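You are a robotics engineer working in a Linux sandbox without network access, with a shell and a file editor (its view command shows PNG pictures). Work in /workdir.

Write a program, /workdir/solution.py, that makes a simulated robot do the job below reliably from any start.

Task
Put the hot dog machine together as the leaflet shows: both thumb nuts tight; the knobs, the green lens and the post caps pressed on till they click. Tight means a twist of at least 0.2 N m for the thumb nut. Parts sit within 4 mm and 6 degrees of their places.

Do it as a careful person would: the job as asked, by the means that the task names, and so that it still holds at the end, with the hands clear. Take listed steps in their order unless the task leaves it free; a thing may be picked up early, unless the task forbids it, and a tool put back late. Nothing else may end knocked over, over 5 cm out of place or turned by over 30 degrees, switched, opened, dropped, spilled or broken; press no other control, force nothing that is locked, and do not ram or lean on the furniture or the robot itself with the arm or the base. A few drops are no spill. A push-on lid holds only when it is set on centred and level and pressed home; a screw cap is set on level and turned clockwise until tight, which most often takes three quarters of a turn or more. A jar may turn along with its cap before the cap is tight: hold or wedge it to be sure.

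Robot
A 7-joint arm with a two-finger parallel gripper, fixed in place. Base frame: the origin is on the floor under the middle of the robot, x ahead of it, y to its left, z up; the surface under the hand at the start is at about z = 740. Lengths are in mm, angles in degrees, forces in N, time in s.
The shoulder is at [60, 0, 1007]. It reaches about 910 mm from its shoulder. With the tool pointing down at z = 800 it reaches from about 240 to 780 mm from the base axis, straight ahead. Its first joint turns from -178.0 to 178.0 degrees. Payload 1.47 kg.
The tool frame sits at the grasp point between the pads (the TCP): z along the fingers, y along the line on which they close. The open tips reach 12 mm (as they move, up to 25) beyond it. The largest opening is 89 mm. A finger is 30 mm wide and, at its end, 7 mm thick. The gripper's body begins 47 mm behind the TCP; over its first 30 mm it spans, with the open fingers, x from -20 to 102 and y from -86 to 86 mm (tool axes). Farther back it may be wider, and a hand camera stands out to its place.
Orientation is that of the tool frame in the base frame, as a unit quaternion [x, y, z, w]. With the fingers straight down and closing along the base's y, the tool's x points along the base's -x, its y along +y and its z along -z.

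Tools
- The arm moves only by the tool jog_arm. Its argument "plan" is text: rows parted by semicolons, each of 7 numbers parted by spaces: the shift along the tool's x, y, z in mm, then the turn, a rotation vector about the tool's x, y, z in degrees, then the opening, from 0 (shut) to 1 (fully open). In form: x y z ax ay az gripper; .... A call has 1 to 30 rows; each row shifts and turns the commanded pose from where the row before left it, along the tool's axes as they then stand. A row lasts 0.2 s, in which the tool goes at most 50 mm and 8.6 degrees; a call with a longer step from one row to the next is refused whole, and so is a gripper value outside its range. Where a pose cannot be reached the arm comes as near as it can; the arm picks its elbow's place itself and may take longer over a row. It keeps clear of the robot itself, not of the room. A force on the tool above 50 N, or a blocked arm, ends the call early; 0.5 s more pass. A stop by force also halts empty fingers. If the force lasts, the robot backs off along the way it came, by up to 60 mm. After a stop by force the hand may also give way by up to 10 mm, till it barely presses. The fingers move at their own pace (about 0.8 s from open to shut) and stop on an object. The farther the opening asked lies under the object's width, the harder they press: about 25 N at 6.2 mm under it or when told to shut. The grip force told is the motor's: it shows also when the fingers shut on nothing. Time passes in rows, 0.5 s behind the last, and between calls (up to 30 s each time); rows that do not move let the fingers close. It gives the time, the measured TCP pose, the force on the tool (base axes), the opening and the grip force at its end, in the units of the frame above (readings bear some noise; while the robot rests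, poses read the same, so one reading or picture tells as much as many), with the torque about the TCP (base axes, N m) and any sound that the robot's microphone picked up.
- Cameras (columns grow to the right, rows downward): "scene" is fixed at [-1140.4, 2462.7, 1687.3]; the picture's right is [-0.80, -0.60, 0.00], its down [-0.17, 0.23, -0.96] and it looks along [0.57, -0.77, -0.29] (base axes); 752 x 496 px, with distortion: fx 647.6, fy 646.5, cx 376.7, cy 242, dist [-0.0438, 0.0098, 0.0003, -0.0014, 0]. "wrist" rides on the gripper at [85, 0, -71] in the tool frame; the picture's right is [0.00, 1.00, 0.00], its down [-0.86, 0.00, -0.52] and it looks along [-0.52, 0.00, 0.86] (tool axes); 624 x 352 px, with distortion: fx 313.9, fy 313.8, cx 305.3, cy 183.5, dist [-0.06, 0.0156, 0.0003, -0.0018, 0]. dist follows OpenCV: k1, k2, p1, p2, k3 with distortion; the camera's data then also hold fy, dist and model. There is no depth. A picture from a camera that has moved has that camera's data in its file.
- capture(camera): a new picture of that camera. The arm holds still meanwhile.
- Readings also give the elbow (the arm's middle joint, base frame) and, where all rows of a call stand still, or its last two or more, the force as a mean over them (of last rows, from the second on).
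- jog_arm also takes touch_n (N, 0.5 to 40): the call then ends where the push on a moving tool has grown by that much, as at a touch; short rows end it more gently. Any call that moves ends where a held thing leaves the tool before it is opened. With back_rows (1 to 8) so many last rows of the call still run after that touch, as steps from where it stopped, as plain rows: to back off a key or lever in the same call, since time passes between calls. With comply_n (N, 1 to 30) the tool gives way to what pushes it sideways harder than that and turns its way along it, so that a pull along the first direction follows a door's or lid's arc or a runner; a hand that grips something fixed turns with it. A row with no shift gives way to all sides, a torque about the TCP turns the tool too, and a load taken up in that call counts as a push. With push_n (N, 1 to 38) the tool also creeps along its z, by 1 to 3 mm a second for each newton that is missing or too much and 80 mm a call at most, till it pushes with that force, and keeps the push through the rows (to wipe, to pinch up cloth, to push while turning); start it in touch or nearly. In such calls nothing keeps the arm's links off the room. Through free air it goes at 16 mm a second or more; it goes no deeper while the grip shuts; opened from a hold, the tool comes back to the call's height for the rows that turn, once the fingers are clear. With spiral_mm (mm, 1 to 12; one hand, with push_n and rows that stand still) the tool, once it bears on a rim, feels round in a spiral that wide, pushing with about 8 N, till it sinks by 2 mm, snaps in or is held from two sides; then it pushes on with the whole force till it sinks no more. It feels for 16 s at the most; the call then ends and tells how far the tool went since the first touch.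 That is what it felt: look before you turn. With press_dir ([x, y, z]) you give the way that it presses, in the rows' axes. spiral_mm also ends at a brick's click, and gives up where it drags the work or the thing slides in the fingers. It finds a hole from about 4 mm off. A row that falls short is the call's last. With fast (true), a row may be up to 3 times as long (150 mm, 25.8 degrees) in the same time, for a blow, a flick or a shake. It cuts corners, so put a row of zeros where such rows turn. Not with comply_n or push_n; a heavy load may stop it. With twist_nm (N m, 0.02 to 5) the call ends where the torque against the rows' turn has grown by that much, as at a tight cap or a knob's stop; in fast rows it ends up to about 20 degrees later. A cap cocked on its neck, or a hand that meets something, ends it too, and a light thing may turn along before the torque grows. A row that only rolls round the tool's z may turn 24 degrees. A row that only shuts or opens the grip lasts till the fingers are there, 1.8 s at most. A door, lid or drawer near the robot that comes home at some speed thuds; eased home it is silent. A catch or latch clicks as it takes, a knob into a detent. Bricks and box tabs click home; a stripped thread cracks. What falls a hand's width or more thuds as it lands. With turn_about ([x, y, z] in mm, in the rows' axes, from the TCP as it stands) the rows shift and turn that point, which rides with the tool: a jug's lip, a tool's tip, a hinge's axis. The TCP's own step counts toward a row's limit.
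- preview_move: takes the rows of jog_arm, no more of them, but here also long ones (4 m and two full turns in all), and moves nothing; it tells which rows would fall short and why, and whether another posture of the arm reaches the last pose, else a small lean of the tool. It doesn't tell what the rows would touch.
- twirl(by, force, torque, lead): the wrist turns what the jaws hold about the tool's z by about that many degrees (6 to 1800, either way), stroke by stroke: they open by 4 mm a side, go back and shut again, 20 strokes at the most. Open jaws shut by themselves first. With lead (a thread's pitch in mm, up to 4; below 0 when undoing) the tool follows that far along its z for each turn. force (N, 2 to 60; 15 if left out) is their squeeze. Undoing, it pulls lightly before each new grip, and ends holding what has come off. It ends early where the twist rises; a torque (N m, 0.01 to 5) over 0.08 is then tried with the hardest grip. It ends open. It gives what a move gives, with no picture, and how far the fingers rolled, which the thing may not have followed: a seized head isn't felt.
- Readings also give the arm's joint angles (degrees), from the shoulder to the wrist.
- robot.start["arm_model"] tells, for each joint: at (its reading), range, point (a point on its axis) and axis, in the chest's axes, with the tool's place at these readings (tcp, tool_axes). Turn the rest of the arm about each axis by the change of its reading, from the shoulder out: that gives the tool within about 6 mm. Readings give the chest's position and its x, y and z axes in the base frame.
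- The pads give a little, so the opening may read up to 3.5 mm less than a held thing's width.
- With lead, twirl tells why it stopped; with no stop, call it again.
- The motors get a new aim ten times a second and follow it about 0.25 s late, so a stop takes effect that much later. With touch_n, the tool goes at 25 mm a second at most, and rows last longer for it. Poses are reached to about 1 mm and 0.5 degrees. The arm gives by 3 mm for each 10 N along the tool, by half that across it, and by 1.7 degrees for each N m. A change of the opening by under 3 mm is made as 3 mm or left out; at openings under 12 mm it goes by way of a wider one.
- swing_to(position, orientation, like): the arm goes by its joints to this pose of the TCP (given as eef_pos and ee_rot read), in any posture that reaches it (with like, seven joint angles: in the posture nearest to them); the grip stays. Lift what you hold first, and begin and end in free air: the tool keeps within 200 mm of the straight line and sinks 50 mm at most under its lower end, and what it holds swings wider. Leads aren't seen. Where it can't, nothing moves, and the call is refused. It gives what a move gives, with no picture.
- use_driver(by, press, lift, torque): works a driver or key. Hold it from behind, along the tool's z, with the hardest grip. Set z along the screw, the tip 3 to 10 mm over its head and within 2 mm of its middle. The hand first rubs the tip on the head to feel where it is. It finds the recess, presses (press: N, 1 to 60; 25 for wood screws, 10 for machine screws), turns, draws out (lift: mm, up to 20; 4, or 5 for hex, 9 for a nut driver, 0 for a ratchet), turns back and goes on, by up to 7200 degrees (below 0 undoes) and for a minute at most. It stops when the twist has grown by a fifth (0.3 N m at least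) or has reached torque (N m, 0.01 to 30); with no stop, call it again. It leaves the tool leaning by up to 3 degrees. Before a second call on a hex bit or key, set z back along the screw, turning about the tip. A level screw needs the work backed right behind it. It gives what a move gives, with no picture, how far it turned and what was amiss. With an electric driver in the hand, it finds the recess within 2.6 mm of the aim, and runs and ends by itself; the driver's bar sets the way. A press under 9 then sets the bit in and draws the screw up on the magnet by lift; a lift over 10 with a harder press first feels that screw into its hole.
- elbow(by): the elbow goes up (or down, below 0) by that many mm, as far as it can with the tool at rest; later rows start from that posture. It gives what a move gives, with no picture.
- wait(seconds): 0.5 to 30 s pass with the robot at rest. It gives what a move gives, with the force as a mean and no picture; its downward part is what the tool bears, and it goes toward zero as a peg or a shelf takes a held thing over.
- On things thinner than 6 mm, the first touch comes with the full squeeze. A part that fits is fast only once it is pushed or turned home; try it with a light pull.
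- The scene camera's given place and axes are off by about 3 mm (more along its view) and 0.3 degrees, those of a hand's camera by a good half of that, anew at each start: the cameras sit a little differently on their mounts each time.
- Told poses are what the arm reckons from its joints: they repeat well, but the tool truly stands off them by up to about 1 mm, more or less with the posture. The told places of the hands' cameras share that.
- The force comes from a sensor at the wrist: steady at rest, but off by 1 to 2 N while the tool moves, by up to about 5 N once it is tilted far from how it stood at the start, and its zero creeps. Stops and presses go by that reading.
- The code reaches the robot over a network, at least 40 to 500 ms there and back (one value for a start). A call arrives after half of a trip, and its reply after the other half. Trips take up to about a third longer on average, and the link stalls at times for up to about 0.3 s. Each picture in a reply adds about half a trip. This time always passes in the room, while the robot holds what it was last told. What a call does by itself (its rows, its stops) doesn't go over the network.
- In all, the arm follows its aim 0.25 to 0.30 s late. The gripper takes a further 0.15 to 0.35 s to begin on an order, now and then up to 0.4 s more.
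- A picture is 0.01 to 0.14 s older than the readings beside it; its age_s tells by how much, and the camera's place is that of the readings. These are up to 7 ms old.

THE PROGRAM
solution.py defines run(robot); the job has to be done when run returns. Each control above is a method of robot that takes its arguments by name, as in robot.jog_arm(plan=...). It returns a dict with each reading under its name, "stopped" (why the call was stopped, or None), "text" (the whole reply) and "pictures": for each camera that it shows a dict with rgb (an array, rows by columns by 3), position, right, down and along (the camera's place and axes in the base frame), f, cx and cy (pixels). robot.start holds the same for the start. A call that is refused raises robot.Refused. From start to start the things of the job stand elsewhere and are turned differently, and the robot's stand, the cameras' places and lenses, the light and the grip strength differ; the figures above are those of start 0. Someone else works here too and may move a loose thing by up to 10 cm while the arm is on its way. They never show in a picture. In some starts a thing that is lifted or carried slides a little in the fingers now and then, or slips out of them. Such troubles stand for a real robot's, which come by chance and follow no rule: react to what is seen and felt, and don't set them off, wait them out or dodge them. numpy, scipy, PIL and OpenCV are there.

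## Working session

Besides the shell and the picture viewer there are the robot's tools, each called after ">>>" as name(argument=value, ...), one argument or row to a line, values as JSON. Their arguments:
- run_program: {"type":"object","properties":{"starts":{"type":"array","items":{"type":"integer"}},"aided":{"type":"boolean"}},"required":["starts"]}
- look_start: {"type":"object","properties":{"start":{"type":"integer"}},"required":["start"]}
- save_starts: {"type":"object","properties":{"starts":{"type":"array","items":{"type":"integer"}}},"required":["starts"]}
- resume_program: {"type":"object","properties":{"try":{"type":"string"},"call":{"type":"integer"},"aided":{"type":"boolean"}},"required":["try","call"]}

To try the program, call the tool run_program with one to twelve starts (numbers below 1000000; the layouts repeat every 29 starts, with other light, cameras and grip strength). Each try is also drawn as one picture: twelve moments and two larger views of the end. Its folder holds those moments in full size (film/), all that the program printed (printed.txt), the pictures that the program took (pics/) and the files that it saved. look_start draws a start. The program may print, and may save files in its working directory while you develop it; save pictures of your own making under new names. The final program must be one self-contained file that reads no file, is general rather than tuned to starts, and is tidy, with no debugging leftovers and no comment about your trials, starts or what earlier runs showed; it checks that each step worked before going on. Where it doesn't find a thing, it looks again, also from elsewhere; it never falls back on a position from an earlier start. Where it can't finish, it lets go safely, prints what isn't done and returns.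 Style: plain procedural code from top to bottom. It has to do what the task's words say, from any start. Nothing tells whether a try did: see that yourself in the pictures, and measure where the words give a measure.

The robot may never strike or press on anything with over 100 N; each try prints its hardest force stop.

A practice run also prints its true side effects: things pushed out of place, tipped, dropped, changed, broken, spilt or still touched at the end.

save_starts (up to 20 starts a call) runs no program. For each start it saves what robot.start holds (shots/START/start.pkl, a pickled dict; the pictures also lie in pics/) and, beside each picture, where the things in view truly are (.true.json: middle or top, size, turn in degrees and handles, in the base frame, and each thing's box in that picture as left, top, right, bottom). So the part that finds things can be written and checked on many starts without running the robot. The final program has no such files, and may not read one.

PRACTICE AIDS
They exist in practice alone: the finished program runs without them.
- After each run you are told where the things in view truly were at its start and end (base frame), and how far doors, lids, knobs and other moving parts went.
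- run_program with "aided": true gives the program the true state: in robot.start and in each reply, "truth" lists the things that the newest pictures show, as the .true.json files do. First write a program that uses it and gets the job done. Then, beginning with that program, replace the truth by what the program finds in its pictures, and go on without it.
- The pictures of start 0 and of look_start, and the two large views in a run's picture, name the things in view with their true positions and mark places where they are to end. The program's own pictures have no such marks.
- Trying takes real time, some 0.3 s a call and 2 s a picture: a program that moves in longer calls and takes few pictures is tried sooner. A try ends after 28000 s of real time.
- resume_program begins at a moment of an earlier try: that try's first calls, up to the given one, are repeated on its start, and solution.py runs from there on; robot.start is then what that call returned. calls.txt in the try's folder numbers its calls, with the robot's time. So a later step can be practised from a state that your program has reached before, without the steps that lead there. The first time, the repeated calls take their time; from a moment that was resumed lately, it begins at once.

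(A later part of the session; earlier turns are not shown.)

```bash
cd /workdir && cat src/f_survey.py src/b_arm.py
```

```text
# ---------------------------------------------------------------- looking round

def camera_pose(spot, side, pitch):
    return shift(*spot) @ downward(side, pitch) @ shift(*-CAMERA[:3, 3])


def look_from(pose, opening=FULL_OPENING):
    """A picture from the pose, or from as much higher as leaves the hand room."""
    while clearance(drawn_in(pose), hand_points(opening)) < 10:
        pose = shift(z=10) @ pose
    go_to(drawn_in(pose))
    if now.grip != opening:
        set_grip(opening)
    return take_view()


def varied(amount):
    """Nothing at first; after mishaps, a growing share of the amount, either way."""
    return now.chance.uniform(-amount, amount) * now.daring / 5


def look_at(spot, distance):
    """Pictures of a spot from above and from two sides."""
    views = []
    for side, pitch in ((100, 0), (0, 22), (-100, 0)):
        side += bearing(spot) + varied(40)
        views.append(look_from(camera_pose(spot - distance * (downward(side, pitch) @ turn(y=-22))[:3, 2], side, pitch)))
    return views


def look_round(angles, radius, pitch):
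    """Pictures from high above, on an arc round the shoulder."""
    if now.aim[2, 3] < 1100:
        straighten()
    set_grip(FULL_OPENING)
    views = []
    for angle in np.add(angles, varied(13)):
        pose = camera_pose(moved(frame(*SHOULDER[:2], 1230, angle), np.array([radius - abs(varied(160)), 0, 0])), angle, pitch)
        if not swing(pose):
            travel(pose)
        views.append(take_view())
    return views


def look_over_table():
    return look_round(now.ahead + np.array([42, 0, -42]), 470, 16) + look_round(now.ahead + np.arange(-65, 66, 26), 620, 28)


def table_chart(views, sought=None):
    return chart(views, moved(frame(*SHOULDER, now.ahead), np.array([400, 0, 0])), 900, 4, sought)


def look_over_machine():
    """Pictures of the machine from several sides and heights."""
    machine, views = now.machine.pose, []
    for side, pitch, out in ((90, 14, 50), (0, 8, 100), (-90, 14, 50)):
        spot = moved(frame(*machine[:2, 3], 1100, now.ahead + side), np.array([out, 0, 0]))
        views.append(look_from(camera_pose(spot, now.ahead + side, pitch)))
    along = yaw_of(machine)
    for x, y, side, pitch in ((-150, -60, along + 180, 0), (-150, -20, now.ahead, 14), (150, -20, now.ahead, 14), (190, -60, along, 14)):
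        pose = camera_pose(moved(machine, np.array([x, y, 250.0])), side, pitch)
        if in_reach(pose, 4) and clearance(pose, hand_points(FULL_OPENING)) > 10:
            views.append(look_from(pose))
    return views


def find_machine():
    views = []
    for angles in ((-30, 30), (75, -75), (-120, 120)):
        views += look_round(angles, 450, 16)
        now.table_colour = np.median([view.image[:100] for view in views], (0, 1, 2))
        for score, pose in islice(candidates(chart(views, SHOULDER, 750, 6), LOOKS['machine']), 1):
            if score > 0.2:
                now.machine = new_thing('machine', pose)
                now.things.append(now.machine)
                now.machine.pose, _ = fit(views, now.machine, flat_spread('machine', 8), (9, 7, 5, 3, 2))
                now.ahead = bearing(pose[:3, 3]) + (yaw_of(now.machine.pose) - bearing(pose[:3, 3])) % 180 - 90
                return
    raise Mishap('the machine was not found')


def groove_turn(post, views, step):
    """By how many steps the groove, a dark slot in a post's bright top, is turned from where it was thought to be."""
    slot = np.array([list(product((2.5, 4, 5.5, 7), (-2, -1, 0, 1, 2), [150]))])
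    return min(range(0, 360, step), key=lambda angle: sum(sample(view.image, project(view, moved(post.pose @ turn(z=angle), slot))).mean() for view in views))


def fit_standing(views, kind, pose):
    """The pose near the given one at which a post or the pane fits the pictures, mostly by its top, and how well it does."""
    return fit(views, new_thing(kind, pose), STANDING_SPREAD[kind], near=moved(pose, bounds(kind)[1] * [0, 0, 1]))


def examine_standing(kind, pose, step):
    """Sees from near by whether a post or the pane stands at a pose, turned by some steps, and adds it to the known ones if so."""
    thing = new_thing(kind, pose)
    now.things.append(thing)
    views = look_at(moved(pose, bounds(kind)[1] * [0, 0, 1]), 200)
    now.things.pop()
    thing.pose, quality = fit_standing(views, kind, pose)
    if kind == 'post':
        thing.pose, quality = fit_standing(views, kind, thing.pose @ turn(z=groove_turn(thing, views, step)))
    if quality > 0.5:
        thing.examined = True
        now.things.append(thing)
    return thing.examined


def find_standing(area, kind):
    """Looks where the pictures suggest that a post or the pane stands upright, in a slot or free; tells whether one does."""
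    find_holder(area)
    slots = holder_slots(kind) + [now.machine.pose @ place for other, place in places() if other == kind]
    options = [(pose, 90, 0.05) for pose in slots] + [(pose, 2, 0) for pose in (upright_posts(area) if kind == 'post' else ())]
    hints = [(fit_standing(area.views, kind, pose)[1] + bonus, pose, step) for pose, step, bonus in options
             if all(other.kind != kind or apart(other.pose, pose) > 20 for other in now.things)]
    least = 0.58 - 0.04 * now.daring if kind == 'post' else 0
    return any(examine_standing(kind, pose, step) for hint, pose, step in sorted(hints, key=lambda option: -option[0])[:2] if hint > least)


def holder_slots(kind):
    return [thing.pose @ slot for thing in now.things if thing.kind == 'holder' for slot in HOLDER_SLOTS[kind]]


def missing(kind):
    return sum(other == kind for other, _ in places()) - sum(thing.kind == kind for thing in now.things)


def find_holder(area):
    """Finds the holder of the posts and the pane, and forgets where it stood before."""
    if find(area, 'holder', 1):
        now.things = [thing for thing in now.things[:-1] if thing.kind != 'holder'] + now.things[-1:]


def find_leaflet(area):
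    for score, pose in islice((option for option in candidates(area, LOOKS['leaflet']) if not overlaps(new_thing('leaflet', option[1]))), 1):
        if score > 0.12:
            sheet, _ = fit(area.views, new_thing('sheet', pose @ turn(x=-29.3)), flat_spread('sheet', 10), (14, 10, 7, 5, 3, 2), pivot=pose)
            now.things.append(new_thing('leaflet', sheet @ turn(x=29.3)))


def survey():
    """Finds the machine, the camera's true place on its mount, and all that stands on the table."""
    now.things, now.mount = [new_thing('stand', frame(*SHOULDER[:2], TABLE))], np.eye(4)
    find_machine()
    views = look_over_table()
    now.machine.pose, _ = fit(views, now.machine, flat_spread('machine'), mount_spread=MOUNT_SPREAD)
    spots = moved(frame(*now.machine.pose[:3, 3], now.ahead), np.array(list(product(range(-60, 380, 20), range(-500, 500, 20), [0]))))
    shown = [(view, spots[in_sight(view, spots)]) for view in views]
    now.table_colour = np.median(np.vstack([sample(view.image, project(view, seen)[None])[0] for view, seen in shown if len(seen)]), 0)
    area = table_chart(views)
    find_leaflet(area)
    racks = (new_thing('rack', pose) for _, pose in candidates(area, LOOKS['rack']))
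    now.things += islice((rack for rack in racks if not overlaps(rack)), 1)
    find_holder(area)
    for thing in [new_thing(kind, pose) for kind in HOLDER_SLOTS for pose in holder_slots(kind)]:
        thing.pose, quality = fit(views, thing, STANDING_SPREAD[thing.kind])
        if quality > 0.15:
            now.things.append(thing)
    for kind in ('tray', 'roller', 'strip', 'cover') + ROUND:
        find(table_chart(views, kind), kind, missing(kind), (0, 12) if kind == 'roller' else (0,))
    now.outline = cv2.convexHull(np.vstack([moved(thing.pose, skin_of(thing.kind))[:, :2] for thing in now.things[1:]]).astype(np.float32))
    now.machine.pose, quality = fit(views + look_over_machine(), now.machine, flat_spread('machine'), (5, 4, 3, 2, 1.5, 1.5),
                                    mount_spread=MOUNT_SPREAD)
    if quality < 0.5:
        raise Mishap('the machine was not seen clearly')
    return True


def examine(kind, middle):
    """Sees from near by how a part lies round a middle, and adds it to the known ones if it is there."""
    views = look_at(middle[:3, 3], 160 + np.linalg.norm(np.subtract(*bounds(kind))) / 2)
    quality, part = settle(views, kind, middle)
    if quality < 0.6 - 0.035 * now.daring:
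        return False
    if kind == 'post' and abs(part.pose[2, 2]) > 0.05:
        feet = [fit(views, part, [0, 0, 1, 0, 0, 10], (3, 2, 1.5), part.pose @ turn(z=spin), near=part.pose[:3, 3]) for spin in (0, 22, 45, 67)]
        part.pose, part.square = max(feet, key=lambda option: option[1])[0], False
    part.examined = True
    now.things.append(part)
    return True


def look_for(kind, spot):
    """Looks for a missing part round a spot, or else all over the table; tells whether it was found."""
    area = table_chart(look_over_table(), kind) if spot is None else chart(look_at(np.r_[spot[:2], TABLE + 30], 380), spot, 300, 3, kind)
    if kind in HOLDER_SLOTS and find_standing(area, kind):
        return True
    return kind in LIES and any(examine(kind, middle) for middle in islice(sift(area, kind, spot), 3))


def search(kind):
    """Looks for a missing part round the spot where one of its kind was lost, then all over the table."""
    return (kind in now.lost and look_for(kind, now.lost[kind])) or look_for(kind, None)


def loose(kind):
    return [thing for thing in now.things if thing.kind == kind and not thing.done]


# ---------------------------------------------------------------- arm

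class Mishap(Exception):
    """A step did not go as it should."""


class Lost(Exception):
    """A part is nowhere to be seen."""


def tool_pose():
    pose = shift(*now.reply['eef_pos'])
    pose[:3, :3] = Rotation.from_quat(now.reply['ee_rot']).as_matrix()
    return pose


def jog(steps, **options):
    """Runs rows with the present grip and keeps track of the pose that the arm has been told."""
    for first in range(0, len(steps), 30):
        rows = np.round(steps[first:first + 30], 3)
        plan = '; '.join(' '.join('%.3f' % value for value in (*row, now.grip / FULL_OPENING)) for row in rows)
        now.reply = now.robot.jog_arm(plan=plan, **options)
        now.clicked |= bool(now.reply.get('heard'))
        for row in rows:
            now.aim = now.aim @ step_pose(row)
        if now.reply['stopped'] or 'out of reach' in now.reply['text']:
            now.aim = tool_pose()
            return False
    return True


def follow(poses, stride=45.0, **options):
    """Goes through the poses in straight lines; tells whether it got to the last one."""
    steps, here = [], now.aim
    for goal in poses:
        whole = step_between(here, goal)
        count = int(max(np.linalg.norm(whole[:3]) / stride, np.linalg.norm(whole[3:]) / 8)) + 1
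        for left in range(count, 0, -1):
            steps.append(step_between(here, goal) / left)
            here = here @ step_pose(steps[-1])
    return jog(steps, **options)


def move(poses, stride=45.0):
    if not follow(poses, stride):
        raise Mishap('the arm was stopped on its way')


def set_grip(opening):
    now.grip = min(opening, FULL_OPENING)
    jog([np.zeros(6)] * 2)


def feel_down(depth, force=5.0, stride=3.0):
    """Goes straight down till something is felt; tells whether that happened."""
    start = now.aim
    if follow([shift(z=-depth) @ start], stride, touch_n=force):
        return False
    now.aim = shift(z=tool_pose()[2, 3] - start[2, 3]) @ start
    return True


def push_down(force, aside=np.zeros(3), **options):
    """Presses straight down with a force, while shifting aside if asked; the hand stays where that leaves it."""
    axes = now.aim[:3, :3].copy()
    jog([np.r_[aside @ axes, 0, 0, 0]] + [np.zeros(6)] * 7, push_n=force, press_dir=(-axes[2]).tolist(), **options)
    now.aim = tool_pose()
    if not options:
        now.aim[:3, :3] = axes


def unwind():
    """Rolls the hand back to the middle of the last joint's range."""
    roll = -now.reply['joint angles'][6]
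    jog([np.array([0, 0, 0, 0, 0, roll / 9])] * 9)


def wrist_distance(pose):
    """How far the wrist's centre is from the shoulder with the tool at this pose."""
    out = pose[:3, 3] - 247 * pose[:3, 2] - SHOULDER
    crank = np.r_[out[:2], 0]
    crank -= (crank @ pose[:3, 2]) * pose[:3, 2]
    return np.linalg.norm(out - 76 * crank / np.linalg.norm(crank))


def wrist_roll(pose):
    """The camera's side, counted from straight outward."""
    return wrapped(yaw_of(pose) - bearing(pose[:3, 3] - 247 * pose[:3, 2]))


def in_reach(pose, spare=0.0):
    return 132 + spare < wrist_distance(pose) < 642 - spare and abs(wrist_roll(pose)) < 171 - spare / 2


def drawn_in(pose):
    """The pose, shifted toward or away from the shoulder till the arm reaches it."""
    for _ in range(40):
        distance = wrist_distance(pose)
        if 132 < distance < 642:
            break
        pose = frame(yaw=bearing(pose[:3, 3])) @ shift(5 if distance < 300 else -5) @ frame(yaw=-bearing(pose[:3, 3])) @ pose
    return pose


def swing(goal):
    """Goes to a pose by the joints, with the elbow up and the wrist unwound; tells whether there was such a way."""
    like = [float(bearing(goal[:3, 3])), 0, 0, 90, 0, 90, -float(wrist_roll(goal))]
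    try:
        now.reply = now.robot.swing_to(position=goal[:3, 3].tolist(), orientation=Rotation.from_matrix(goal[:3, :3]).as_quat().tolist(), like=like)
    except now.robot.Refused:
        return False
    now.aim = tool_pose() if now.reply['stopped'] else goal
    return True


# ---------------------------------------------------------------- free room

@lru_cache(None)
def hand_points(opening):
    shape = hand_shape(opening)
    fingers = [solid for solid in shape if solid[2][2] > -5]
    return np.vstack([skin_points(shape, 13), skin_points(fingers, 5)])


def clearance(pose, points, without=()):
    """How near points that ride on the pose come to the things around, up to 15 mm, but for some things or kinds."""
    points, nearest = moved(pose, points), 15.0
    for thing in now.things:
        if not any(other is thing or other == thing.kind for other in (*without, now.held)):
            local, (low, high) = moved(np.linalg.inv(thing.pose), points), bounds(thing.kind)
            local = local[((local > low - 20) & (local < high + 20)).all(1)]
            if len(local):
                nearest = min(nearest, distance_to(BULK[thing.kind], local).min())
    return nearest


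def over_table(pose, opening):
    """How high the finger tips are over the table; the rest of the hand has to keep farther off."""
    points = hand_points(opening)
    return (moved(pose, points)[:, 2] - 0.1 * (tip_depth(opening) - points[:, 2])).min() - TABLE


def cells_of(points):
    return tuple(np.clip(points[:, :2] / 5 + 250, 0, 499).astype(int).T)


def height_map():
    """How high the things reach within 20 mm of each 5 mm cell of the table."""
    heights = np.full((500, 500), TABLE + 12, np.float32)
    for thing in now.things:
        if thing is not now.held and thing.kind != 'stand':
            points = moved(thing.pose, skin_of(thing.kind))
            np.maximum.at(heights, cells_of(points), points[:, 2])
    return cv2.dilate(heights, cv2.getStructuringElement(cv2.MORPH_ELLIPSE, (9, 9)))


def arc(start, goal, bulge):
    """Poses that swing round the shoulder from the start to the goal, bulging aside by so much on the way."""
    ends = []
    for pose in (start, goal):
        angle, side = bearing(pose[:3, 3]), yaw_of(pose)
        roll = wrist_roll(pose) + wrapped(side - wrist_roll(pose) - angle)
        ends.append(np.r_[angle, np.linalg.norm(pose[:2, 3] - SHOULDER[:2]), pose[2, 3], roll, step_between(downward(side), pose)[3:]])
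    change, chord = np.abs(ends[1] - ends[0]), goal[:3, 3] - start[:3, 3]
    aside = bulge * np.array([-chord[1], chord[0], 0]) / (apart(start, goal) + 1)
    count = int(max((apart(start, goal) + abs(bulge)) / 16, (change[0] + change[3:].max()) / 6.5)) + 2
    path = []
    for share, (angle, radius, z, roll, *tilt) in zip(np.linspace(0, np.pi, count), np.linspace(ends[0], ends[1], count)):
        spot = moved(frame(*SHOULDER[:2], z, angle), np.array([radius, 0, 0])) + aside * np.sin(share)
        path.append(drawn_in(shift(*spot) @ downward(bearing(spot) + roll) @ turn(*tilt)))
    return path


def lifted(path, points, heights):
    """The path, lifted till the points that ride on it clear the height map."""
    rise = np.array([(heights[cells_of(cloud)] + 20 - cloud[:, 2]).max() for cloud in (moved(pose, points) for pose in path)])
    rise[[0, -1]] = np.maximum(rise[[0, -1]], 0)
    levels = np.array([pose[2, 3] for pose in path]) + (rise if now.held else np.maximum(rise, 0))
    steps = np.abs(np.subtract.outer(*[np.arange(len(path))] * 2))
    levels = (levels - (18 * np.maximum(steps - 1, 0) if now.held else 10 * np.maximum(steps - 3, 0))).max(1)
    return [drawn_in(shift(z=level - pose[2, 3]) @ pose) for pose, level in zip(path, levels)]


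def within_table(spot):
    """How far a spot lies inside the part of the table that things have been seen on."""
    return cv2.pointPolygonTest(now.outline, spot[:2].tolist(), True)


def exposure(path, load):
    """A way counts for more the higher it takes a load, and it has to keep over the table and off the robot."""
    spots = np.array([pose[:3, 3] for pose in path])
    heights = np.array([moved(pose, load)[:, 2].min() - TABLE for pose in path])
    outside = np.array([max(-within_table(spot), 0) for spot in spots])
    cramped = np.maximum(330 - np.linalg.norm(spots[:, :2] - SHOULDER[:2], axis=1), 0)
    return (np.linalg.norm(np.diff(spots, axis=0), axis=1) * (heights + 30 * outside + 2 * cramped)[1:]).sum()


def travel(goal):
    """Takes the hand to the goal; what it holds is carried low and slowly, round tall things rather than over them."""
    points, heights = hand_points(round(now.reply['opening'])), height_map()
    if now.held:
        load = moved(now.grasp, skin_of(now.held.kind))
        paths = [lifted(arc(now.aim, goal, bulge), np.vstack([points, load]), heights) for bulge in (0, 70, -70, 140, -140, 210, -210)]
        move(min(paths, key=lambda path: exposure(path, load)) + [goal], 24)
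    else:
        move(lifted(arc(now.aim, goal, 0), points, heights) + [goal])
    for settled in (False, True):
        miss = step_between(tool_pose(), goal)
        if np.linalg.norm(miss[:3]) > 1.6 or np.linalg.norm(miss[3:]) > 0.55:
            now.aim = tool_pose() if settled else goal
            move([goal, goal], 10)


def twisted(limit):
    """Whether the elbow has strayed sideways by more than the limit, or the wrist has flipped over."""
    joints = now.reply['joint angles']
    return abs(joints[2]) > limit or abs(joints[4]) > 100 or joints[5] < 0


def straighten():
    """Takes the empty hand high up at a handy distance, and puts the arm into its plainest posture there."""
    pose = frame(*SHOULDER[:2], 1130, bearing(now.aim[:3, 3])) @ shift(460) @ downward(0)
    follow([drawn_in(shift(z=max(1070 - now.aim[2, 3], 0)) @ now.aim)])
    follow(lifted(arc(now.aim, pose, 0), hand_points(FULL_OPENING), height_map()))
    swing(pose)


def go_to(goal):
    """Takes the empty hand to the goal and sets the arm's posture there."""
    if twisted(35):
        straighten()
    travel(goal)
    if twisted(8):
        swing(goal)
```

```bash
cd /workdir && cat src/a_shapes.py src/c_fit.py
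```

```text
"""Puts the hot dog machine together in the order of its leaflet, by the wrist camera and by touch.

Lengths are in mm, angles in degrees, and a pose is a 4 x 4 matrix in the base frame.
"""
from functools import lru_cache
from itertools import islice, product, takewhile
from types import SimpleNamespace

import cv2
import numpy as np
from scipy.spatial.transform import Rotation

TABLE = 740.0
SHOULDER = np.array([60.0, 0.0, 1007.0])
FULL_OPENING = 89.0

now = SimpleNamespace()


# ---------------------------------------------------------------- poses

def shift(x=0.0, y=0.0, z=0.0):
    pose = np.eye(4)
    pose[:3, 3] = x, y, z
    return pose


def turn(x=0.0, y=0.0, z=0.0):
    pose = np.eye(4)
    pose[:3, :3] = cv2.Rodrigues(np.radians([x, y, z]))[0]
    return pose


def frame(x=0.0, y=0.0, z=0.0, yaw=0.0):
    return shift(x, y, z) @ turn(z=yaw)


def step_pose(step):
    return shift(*step[:3]) @ turn(*step[3:])


def step_between(start, end):
    """Shift and rotation vector that lead from one pose to another, in the first one's axes."""
    change = np.linalg.inv(start) @ end
    return np.r_[change[:3, 3], Rotation.from_matrix(change[:3, :3]).as_rotvec(degrees=True)]


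def moved(pose, points):
    return points @ pose[:3, :3].T + pose[:3, 3]


def yaw_of(pose):
    return np.degrees(np.arctan2(pose[1, 0], pose[0, 0]))


def lean_of(pose):
    return np.degrees(np.arccos(np.clip(-pose[2, 2], -1, 1)))


def tilt_of(pose):
    return 180 - lean_of(pose)


def wrapped(angle):
    return (angle + 180) % 360 - 180


def bearing(point):
    """Direction of a point as seen from the shoulder."""
    return np.degrees(np.arctan2(point[1] - SHOULDER[1], point[0] - SHOULDER[0]))


def apart(a, b):
    return np.linalg.norm(a[:2, 3] - b[:2, 3])


def downward(side, pitch=0.0, roll=0.0):
    """Fingers down with the camera toward side; pitch swings the fingers toward the camera's side."""
    return turn(z=side) @ turn(x=180) @ turn(y=pitch) @ turn(x=roll)


CAMERA = shift(85.1, 0, -70.8) @ turn(-24.38, -24.39, 87.57)


# ---------------------------------------------------------------- shapes
# A shape is a list of solids (axis, low corner, high corner): boxes have no axis, cylinders have one.

def box(x0, x1, y0, y1, z0, z1):
    corners = np.array([[x0, y0, z0], [x1, y1, z1]], float)
    return None, corners.min(0), corners.max(0)


def peg(radius, z0, z1, x=0.0, y=0.0):
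    return (2,) + box(x - radius, x + radius, y - radius, y + radius, z0, z1)[1:]


def rod(radius, x0, x1, y=0.0, z=0.0):
    return (0,) + box(x0, x1, y - radius, y + radius, z - radius, z + radius)[1:]


def walls(outer, inner, z0, z1):
    """Four walls between two rectangles, each given as x0, x1, y0, y1."""
    return [box(outer[0], inner[0], outer[2], outer[3], z0, z1), box(inner[1], outer[1], outer[2], outer[3], z0, z1),
            box(inner[0], inner[1], outer[2], inner[2], z0, z1), box(inner[0], inner[1], inner[3], outer[3], z0, z1)]


def square(x, y, half):
    return x - half, x + half, y - half, y + half


def machine_shape():
    """The origin lies on the table under the middle of the well, and the front panel toward -y."""
    shape = [box(-165, 165, -160, -95, 4, 54.2), box(-125, 125, -95, 95, 4, 50), peg(4, 54.2, 62.6, 0, -138)]
    for s in (-1, 1):
        shape += walls((*sorted((s * 125, s * 165)), -95, 95), (*sorted((s * 128.8, s * 141.8)), -88.8, 88.8), 4, 85.2)
        shape += walls(square(s * 148, -113, 12), square(s * 148, -113, 8.5), 54.2, 75.3)
        shape += [box(-125, 125, s * 85.3, s * 95, 50, 75), peg(3, 85.2, 120.6, s * 150.6),
                  peg(7.8, 54.2, 57, s * 60, -138), peg(2.9, 57, 68.5, s * 60, -138)]
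    return shape


SHAPES = {
    'machine': machine_shape(),
    'tray': walls((-121, 121, -81, 81), (-118, 118, -78, 78), 0, 18) + [box(-118, 118, -78, 78, 0, 2), box(-38, 38, -6, 6, 2, 26)],
    'strip': [box(-88, 88, -6, 6, 0, 16)] + [box(max(x - 12.2, -88), min(x + 12.2, 88), -6, 6, 16, 28) for x in range(-90, 91, 36)],
    'roller': [rod(12, -107.5, 107.5), rod(4.5, -141, 141), rod(8, -128, -125), rod(8, 125, 128)],
    'cover': [box(-95, 95, -14, 8.5, 0, 23), box(-95, 95, 8.5, 28, 20, 23), peg(3.8, 0, 0), peg(3.8, 23, 23)],
    'nut': [peg(12.7, 4, 14.4), peg(8, 0, 4), peg(4, 0, 0), peg(4, 14.4, 14.4)],
    'lens': [peg(8, 0, 9), peg(4.5, 0, 0), peg(7, 5, 12.8)],
    'knob': [peg(16.8, 0, 13.3), peg(3.3, 0, 0), peg(15.5, 5, 18.7), peg(11.2, 5, 20)],
    'post': [box(-8, 8, -8, 8, 0, 20), peg(9, 20, 150)],
    'pane': [box(-148, 148, -2, 2, 0, 112)],
    'cap': [peg(12.5, 0, 13.2), peg(9.4, 0, 0), peg(9, 5, 16.2)],
    'holder': [box(-205, 205, -18, 18, 0, 8), box(-75, 75, -24, 24, 0, 8)] + [box(*square(s * 187, 0, 14), 8, 28) for s in (-1, 1)],
    'rack': [box(s * 66, s * 78, -119, 119, 0, 23) for s in (-1, 1)] + [box(-66, 66, s * 64, s * 76, 0, 6) for s in (-1, 1)],
    'leaflet': [box(-215, 215, 0.56 * z, 200, z, z + 30) for z in range(0, 300, 30)],
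    'sheet': [box(-215, 215, 0, 0, 0, 340)],
    'stand': [peg(80, 0, 400)],
}
# The room that things take up; the pane is thin and may lean.
BULK = SHAPES | {'pane': [box(-148, 148, -7, 7, 0, 112)]}
ROUND = ('nut', 'lens', 'knob', 'cap')


def tip_depth(opening):
    """How far the finger tips reach beyond the TCP."""
    return np.interp(opening, [0, 13, 27, 40, 53, 70, 89], [24.5, 25, 25, 24.4, 22.4, 18.5, 12])


def finger_shape(opening):
    tip, pad, shape = tip_depth(opening), opening / 2, []
    for s in (-1, 1):
        shape += [box(-15, 15, s * pad, s * (pad + 7), tip - 38, tip), box(-11, 11, s * pad, s * (pad + 12.5), tip - 38, tip - 12),
                  box(-16, 16, s * (pad + 4), s * (pad + 24), -47, tip - 36), box(-16, 16, s * (pad + 20), s * (pad + 35), -55, tip - 51),
                  box(-16, 16, s * (pad + 20), s * (pad + 41), -55, tip - 62)]
    return shape


def hand_shape(opening):
    """The fingers, the body with its plug, the camera on its bracket, and the wrist."""
    half = max(56, opening / 2 + 42)
    return finger_shape(opening) + [box(-21, 21, -half, half, -76, -47), box(-38, 38, -half, half, -130, -76), box(-60, -38, -20, 20, -115, -76),
                                    box(66, 104, -22, 22, -98, -58), box(38, 104, -22, 22, -130, -98), box(-65, 65, -65, 65, -260, -130)]


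def distance_to(shape, points):
    """How far each point is from the shape; below zero inside it."""
    nearest = np.full(len(points), np.inf)
    for axis, low, high in shape:
        half, offset = (high - low) / 2, np.abs(points - (low + high) / 2).T
        if axis is None:
            over = offset - half[:, None]
        else:
            over = np.array([offset[axis] - half[axis], np.hypot(offset[axis - 1], offset[axis - 2]) - half[axis - 1]])
        nearest = np.minimum(nearest, np.sqrt((np.maximum(over, 0) ** 2).sum(0)) + np.minimum(over.max(0), 0))
    return nearest


def hidden(shape, points, eye, swell=-0.15):
    """Which points lie behind the shape as seen from the eye."""
    found = np.zeros(len(points), bool)
    for axis, low, high in shape:
        half = (high - low) / 2 + swell
        if half.min() <= 0:
            continue
        start, way = (points - (low + high) / 2) / half, (eye - points) / half + 1e-9
        ends = np.array([(-1 - start) / way, (1 - start) / way])
        enter, leave = ends.min(0).max(1), ends.max(0).min(1)
        if axis is not None:
            start, way = np.delete(start, axis, 1), np.delete(way, axis, 1)
            a, b, c = (way ** 2).sum(1), (start * way).sum(1), (start ** 2).sum(1) - 1
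            root = np.sqrt(np.maximum(b * b - a * c, 0))
            enter, leave = np.maximum(enter, (-b - root) / a), np.minimum(leave, (-b + root) / a)
        found |= np.minimum(leave, 1) > np.maximum(enter, 0)
    return found


def edge_points(shape, eye):
    """Points on the edges and outlines that the eye sees, with the edge's direction at each."""
    units, rows = np.eye(3), []
    for axis, low, high in shape:
        middle, half = (low + high) / 2, (high - low) / 2
        for a in range(3) if axis is None else [axis]:
            u, v, w = units[a], units[(a + 1) % 3], units[(a + 2) % 3]
            count = int(half[a] / 1.25)
            row = middle + np.outer((np.arange(count) + 0.5) / max(count, 1) * 2 - 1, u * half)
            if axis is None:
                rows += [(row + (s * v + t * w) * half, u, s * v, t * w) for s, t in product((-1, 1), repeat=2) if count > 1]
                continue
            radius = half @ v
            angle = np.linspace(0, 2 * np.pi, max(12, int(radius * 4)), endpoint=False)
            out = np.outer(np.cos(angle), v) + np.outer(np.sin(angle), w)
            rows += [(middle + s * u * half + radius * out, np.cross(u, out), s * u, 0 * u) for s in ((-1, 1) if half[a] else (1,))]
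            sight = complex((eye - middle) @ v, (eye - middle) @ w)
            for s in (-1, 1) if abs(sight) > 1.1 * radius else ():
                graze = np.angle(sight) + s * np.arccos(radius / abs(sight))
                rows.append((row + radius * (np.cos(graze) * v + np.sin(graze) * w), u, 0 * u, 0 * u))
    points, along, one, other = (np.vstack([np.broadcast_to(edge[i], edge[0].shape) for edge in rows]) for i in range(4))
    keep = ~hidden(shape, points, eye)
    for probe in (one - other, other - one, one + other):
        keep &= (distance_to(shape, points + 0.3 * probe) > 0) | ~other.any(1)
    return points[keep], along[keep]


def skin_points(shape, spacing):
    """Points all over the surfaces of a shape."""
    clouds = []
    for axis, low, high in shape:
        unit = np.stack(np.meshgrid(*[np.linspace(-1, 1, int(size / spacing) + 2) for size in high - low]), -1).reshape(-1, 3)
        unit = unit[np.abs(unit).max(1) == 1]
        if axis is not None:
            across = np.arange(3) != axis
            unit[:, across] /= np.maximum(np.linalg.norm(unit[:, across], axis=1, keepdims=True), 1)
        clouds.append((low + high) / 2 + unit * (high - low) / 2)
    return np.vstack(clouds)


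@lru_cache(None)
def skin_of(kind):
    return skin_points(SHAPES[kind], 6)


@lru_cache(None)
def bounds(kind):
    return skin_of(kind).min(0), skin_of(kind).max(0)


def middle_of(kind, pose):
    return moved(pose, np.mean(bounds(kind), 0))


def resting(kind, pose, height=TABLE):
    """The pose, raised or lowered till the thing's lowest point is at the height."""
    return shift(z=height - moved(pose, skin_of(kind))[:, 2].min()) @ pose


# ---------------------------------------------------------------- pictures

# The share of edges that can show at all, as some are black on black.
VISIBLE_EDGES = {'tray': 0.65, 'knob': 0.85}


def take_view():
    return make_view(now.robot.capture(camera='wrist')['pictures']['wrist'], now.reply['eef_pos'], now.reply['opening'])


def make_view(picture, position, opening):
    """The camera's axes are told more finely than the tool's, but its place is better reckoned from the tool's."""
    tool = shift(*position)
    tool[:3, :3] = Rotation.from_matrix(np.array([picture['right'], picture['down'], picture['along']]).T @ CAMERA[:3, :3].T).as_matrix()
    image = cv2.GaussianBlur(np.asarray(picture['rgb'], np.float32), (0, 0), 0.6)
    return SimpleNamespace(image=image, camera=tool @ CAMERA, tool=tool, opening=opening, focal=np.array([picture['f'], picture['fy']]),
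                           centre=np.array([picture['cx'], picture['cy']]), bend=picture['dist'])


def eye_of(view):
    return (view.camera @ now.mount)[:3, 3]


def project(view, points, mount=None):
    """Where points show in the picture; those behind the camera or far aside land outside it."""
    local = moved(np.linalg.inv(view.camera @ (now.mount if mount is None else mount)), points)
    depth = np.maximum(local[..., 2], 1e-3)
    x, y = np.clip(local[..., 0] / depth, -1.6, 1.6), np.clip(local[..., 1] / depth, -1.2, 1.2)
    k1, k2, p1, p2 = view.bend[:4]
    r2 = x * x + y * y
    scale = 1 + k1 * r2 + k2 * r2 * r2
    bent = np.stack([x * scale + 2 * p1 * x * y + p2 * (r2 + 2 * x * x), y * scale + 2 * p2 * x * y + p1 * (r2 + 2 * y * y)], -1)
    return bent * view.focal + view.centre


def sample(image, pixels, smooth=cv2.INTER_LINEAR):
    return cv2.remap(image, pixels.astype(np.float32), None, smooth, borderMode=cv2.BORDER_REPLICATE)


def in_sight(view, points, thing=None):
    """Which points are in the picture and hidden neither by the fingers nor by another thing."""
    pixels, eye = project(view, points), eye_of(view)
    seen = (pixels > 3).all(1) & (pixels < np.array(view.image.shape[1::-1]) - 4).all(1)
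    screens = [(finger_shape(view.opening), view.tool, 1.5)]
    screens += [(SHAPES[other.kind], other.pose, -0.15) for other in now.things if other is not thing and other.kind not in ('stand', 'pane', 'rack')]
    for shape, pose, swell in screens:
        back = np.linalg.inv(pose)
        seen[seen] = ~hidden(shape, moved(back, points[seen]), moved(back, eye), swell)
    return seen


def match_edges(view, points, along, window):
    """The nearest clear edge in the picture across each point: its pixel, its normal and how clear it is."""
    pixels = project(view, points)
    tangent = project(view, points + 0.5 * along) - pixels
    normal = tangent[:, ::-1] * [-1, 1] / (np.linalg.norm(tangent, axis=1, keepdims=True) + 1e-9)
    offsets = np.arange(-window - 1, window + 1.01, 0.25)
    profile = sample(view.image, pixels[:, None] + offsets[:, None] * normal[:, None], cv2.INTER_CUBIC)
    slope, offsets = profile[:, 4:] - profile[:, :-4], offsets[2:-2]
    total, count = slope.copy(), np.ones(len(points))
    for k in (-2, -1, 1, 2):
        same = (np.linalg.norm(np.roll(points, k, 0) - points, axis=1) < 3.3 * abs(k)) & ((np.roll(along, k, 0) * along).sum(1) > 0.8)
        total += np.roll(slope, k, 0) * same[:, None, None]
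        count += same
    strength = np.linalg.norm(total, axis=2) / count[:, None]
    left, middle, right = strength[:, :-2], strength[:, 1:-1], strength[:, 2:]
    peaks = np.where((middle >= left) & (middle > right), middle, 0)
    best = np.arange(len(points)), (np.sqrt(peaks) * np.exp(-(offsets[1:-1] / window) ** 2)).argmax(1)
    fine = np.clip(0.5 * (left - right)[best] / ((left - 2 * middle + right)[best] - 1e-9), -0.5, 0.5)
    return pixels + normal * (offsets[1:-1][best[1]] + 0.25 * fine)[:, None], normal, np.clip(peaks[best] / 20, 0, 1)


def fit(views, thing, spread, windows=(7, 5, 3, 2, 1.5), start=None, pivot=None, near=None, mount_spread=np.zeros(6)):
    """The pose at which the thing's edges lie on those in the pictures, and the share of them that do.

    spread tells how far it may be shifted and turned in its own axes or those of the pivot, and mount_spread
    the same for the camera on its mount. With near, only the edges round that point count.
    """
    start = thing.pose if start is None else start
    pivot = start if pivot is None else pivot
    spread, riding = np.r_[spread, mount_spread], np.linalg.inv(pivot) @ start
    free, change, mount = np.flatnonzero(spread), np.zeros(12), now.mount
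    for window in windows:
        pose, pairs = pivot @ step_pose(change[:6]) @ riding, []
        for view in views:
            points, along = edge_points(SHAPES[thing.kind], moved(np.linalg.inv(pose), eye_of(view)))
            seen = in_sight(view, moved(pose, points), thing)
            if seen.sum() > 5:
                pixels, normal, weight = match_edges(view, moved(pose, points[seen]), along[seen] @ pose[:3, :3].T, window)
                focus = np.ones(seen.sum()) if near is None else np.exp(-(np.linalg.norm(moved(pose, points[seen]) - near, axis=1) / 130) ** 2)
                pairs.append((view, points[seen], pixels, normal, weight, focus))
        if not pairs:
            return start, 0.0

        def misses(values):
            tried, tried_mount = pivot @ step_pose(values[:6]) @ riding, mount @ step_pose(values[6:])
            return np.concatenate([((project(view, moved(tried, points), tried_mount) - pixels) * normal).sum(1)
                                   for view, points, pixels, normal, _, _ in pairs])

        weight, focus = (np.concatenate([pair[i] for pair in pairs]) for i in (4, 5))
        for _ in range(3):
            miss = misses(change)
            slopes = np.array([(misses(change + 1e-3 * np.eye(12)[i]) - miss) / 1e-3 for i in free])
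            trust = weight * focus / (1 + (4 * miss / window) ** 2)
            change[free] -= np.linalg.solve(slopes * trust @ slopes.T + np.diag(spread[free] ** -2.0),
                                            slopes @ (trust * miss) + change[free] / spread[free] ** 2)
        now.mount = mount @ step_pose(change[6:])
    on_edge = (np.abs(misses(change)) < 0.8) & (weight > 0.25)
    return pivot @ step_pose(change[:6]) @ riding, (on_edge * focus).sum() / max(focus.sum(), 15) / VISIBLE_EDGES.get(thing.kind, 1)
```

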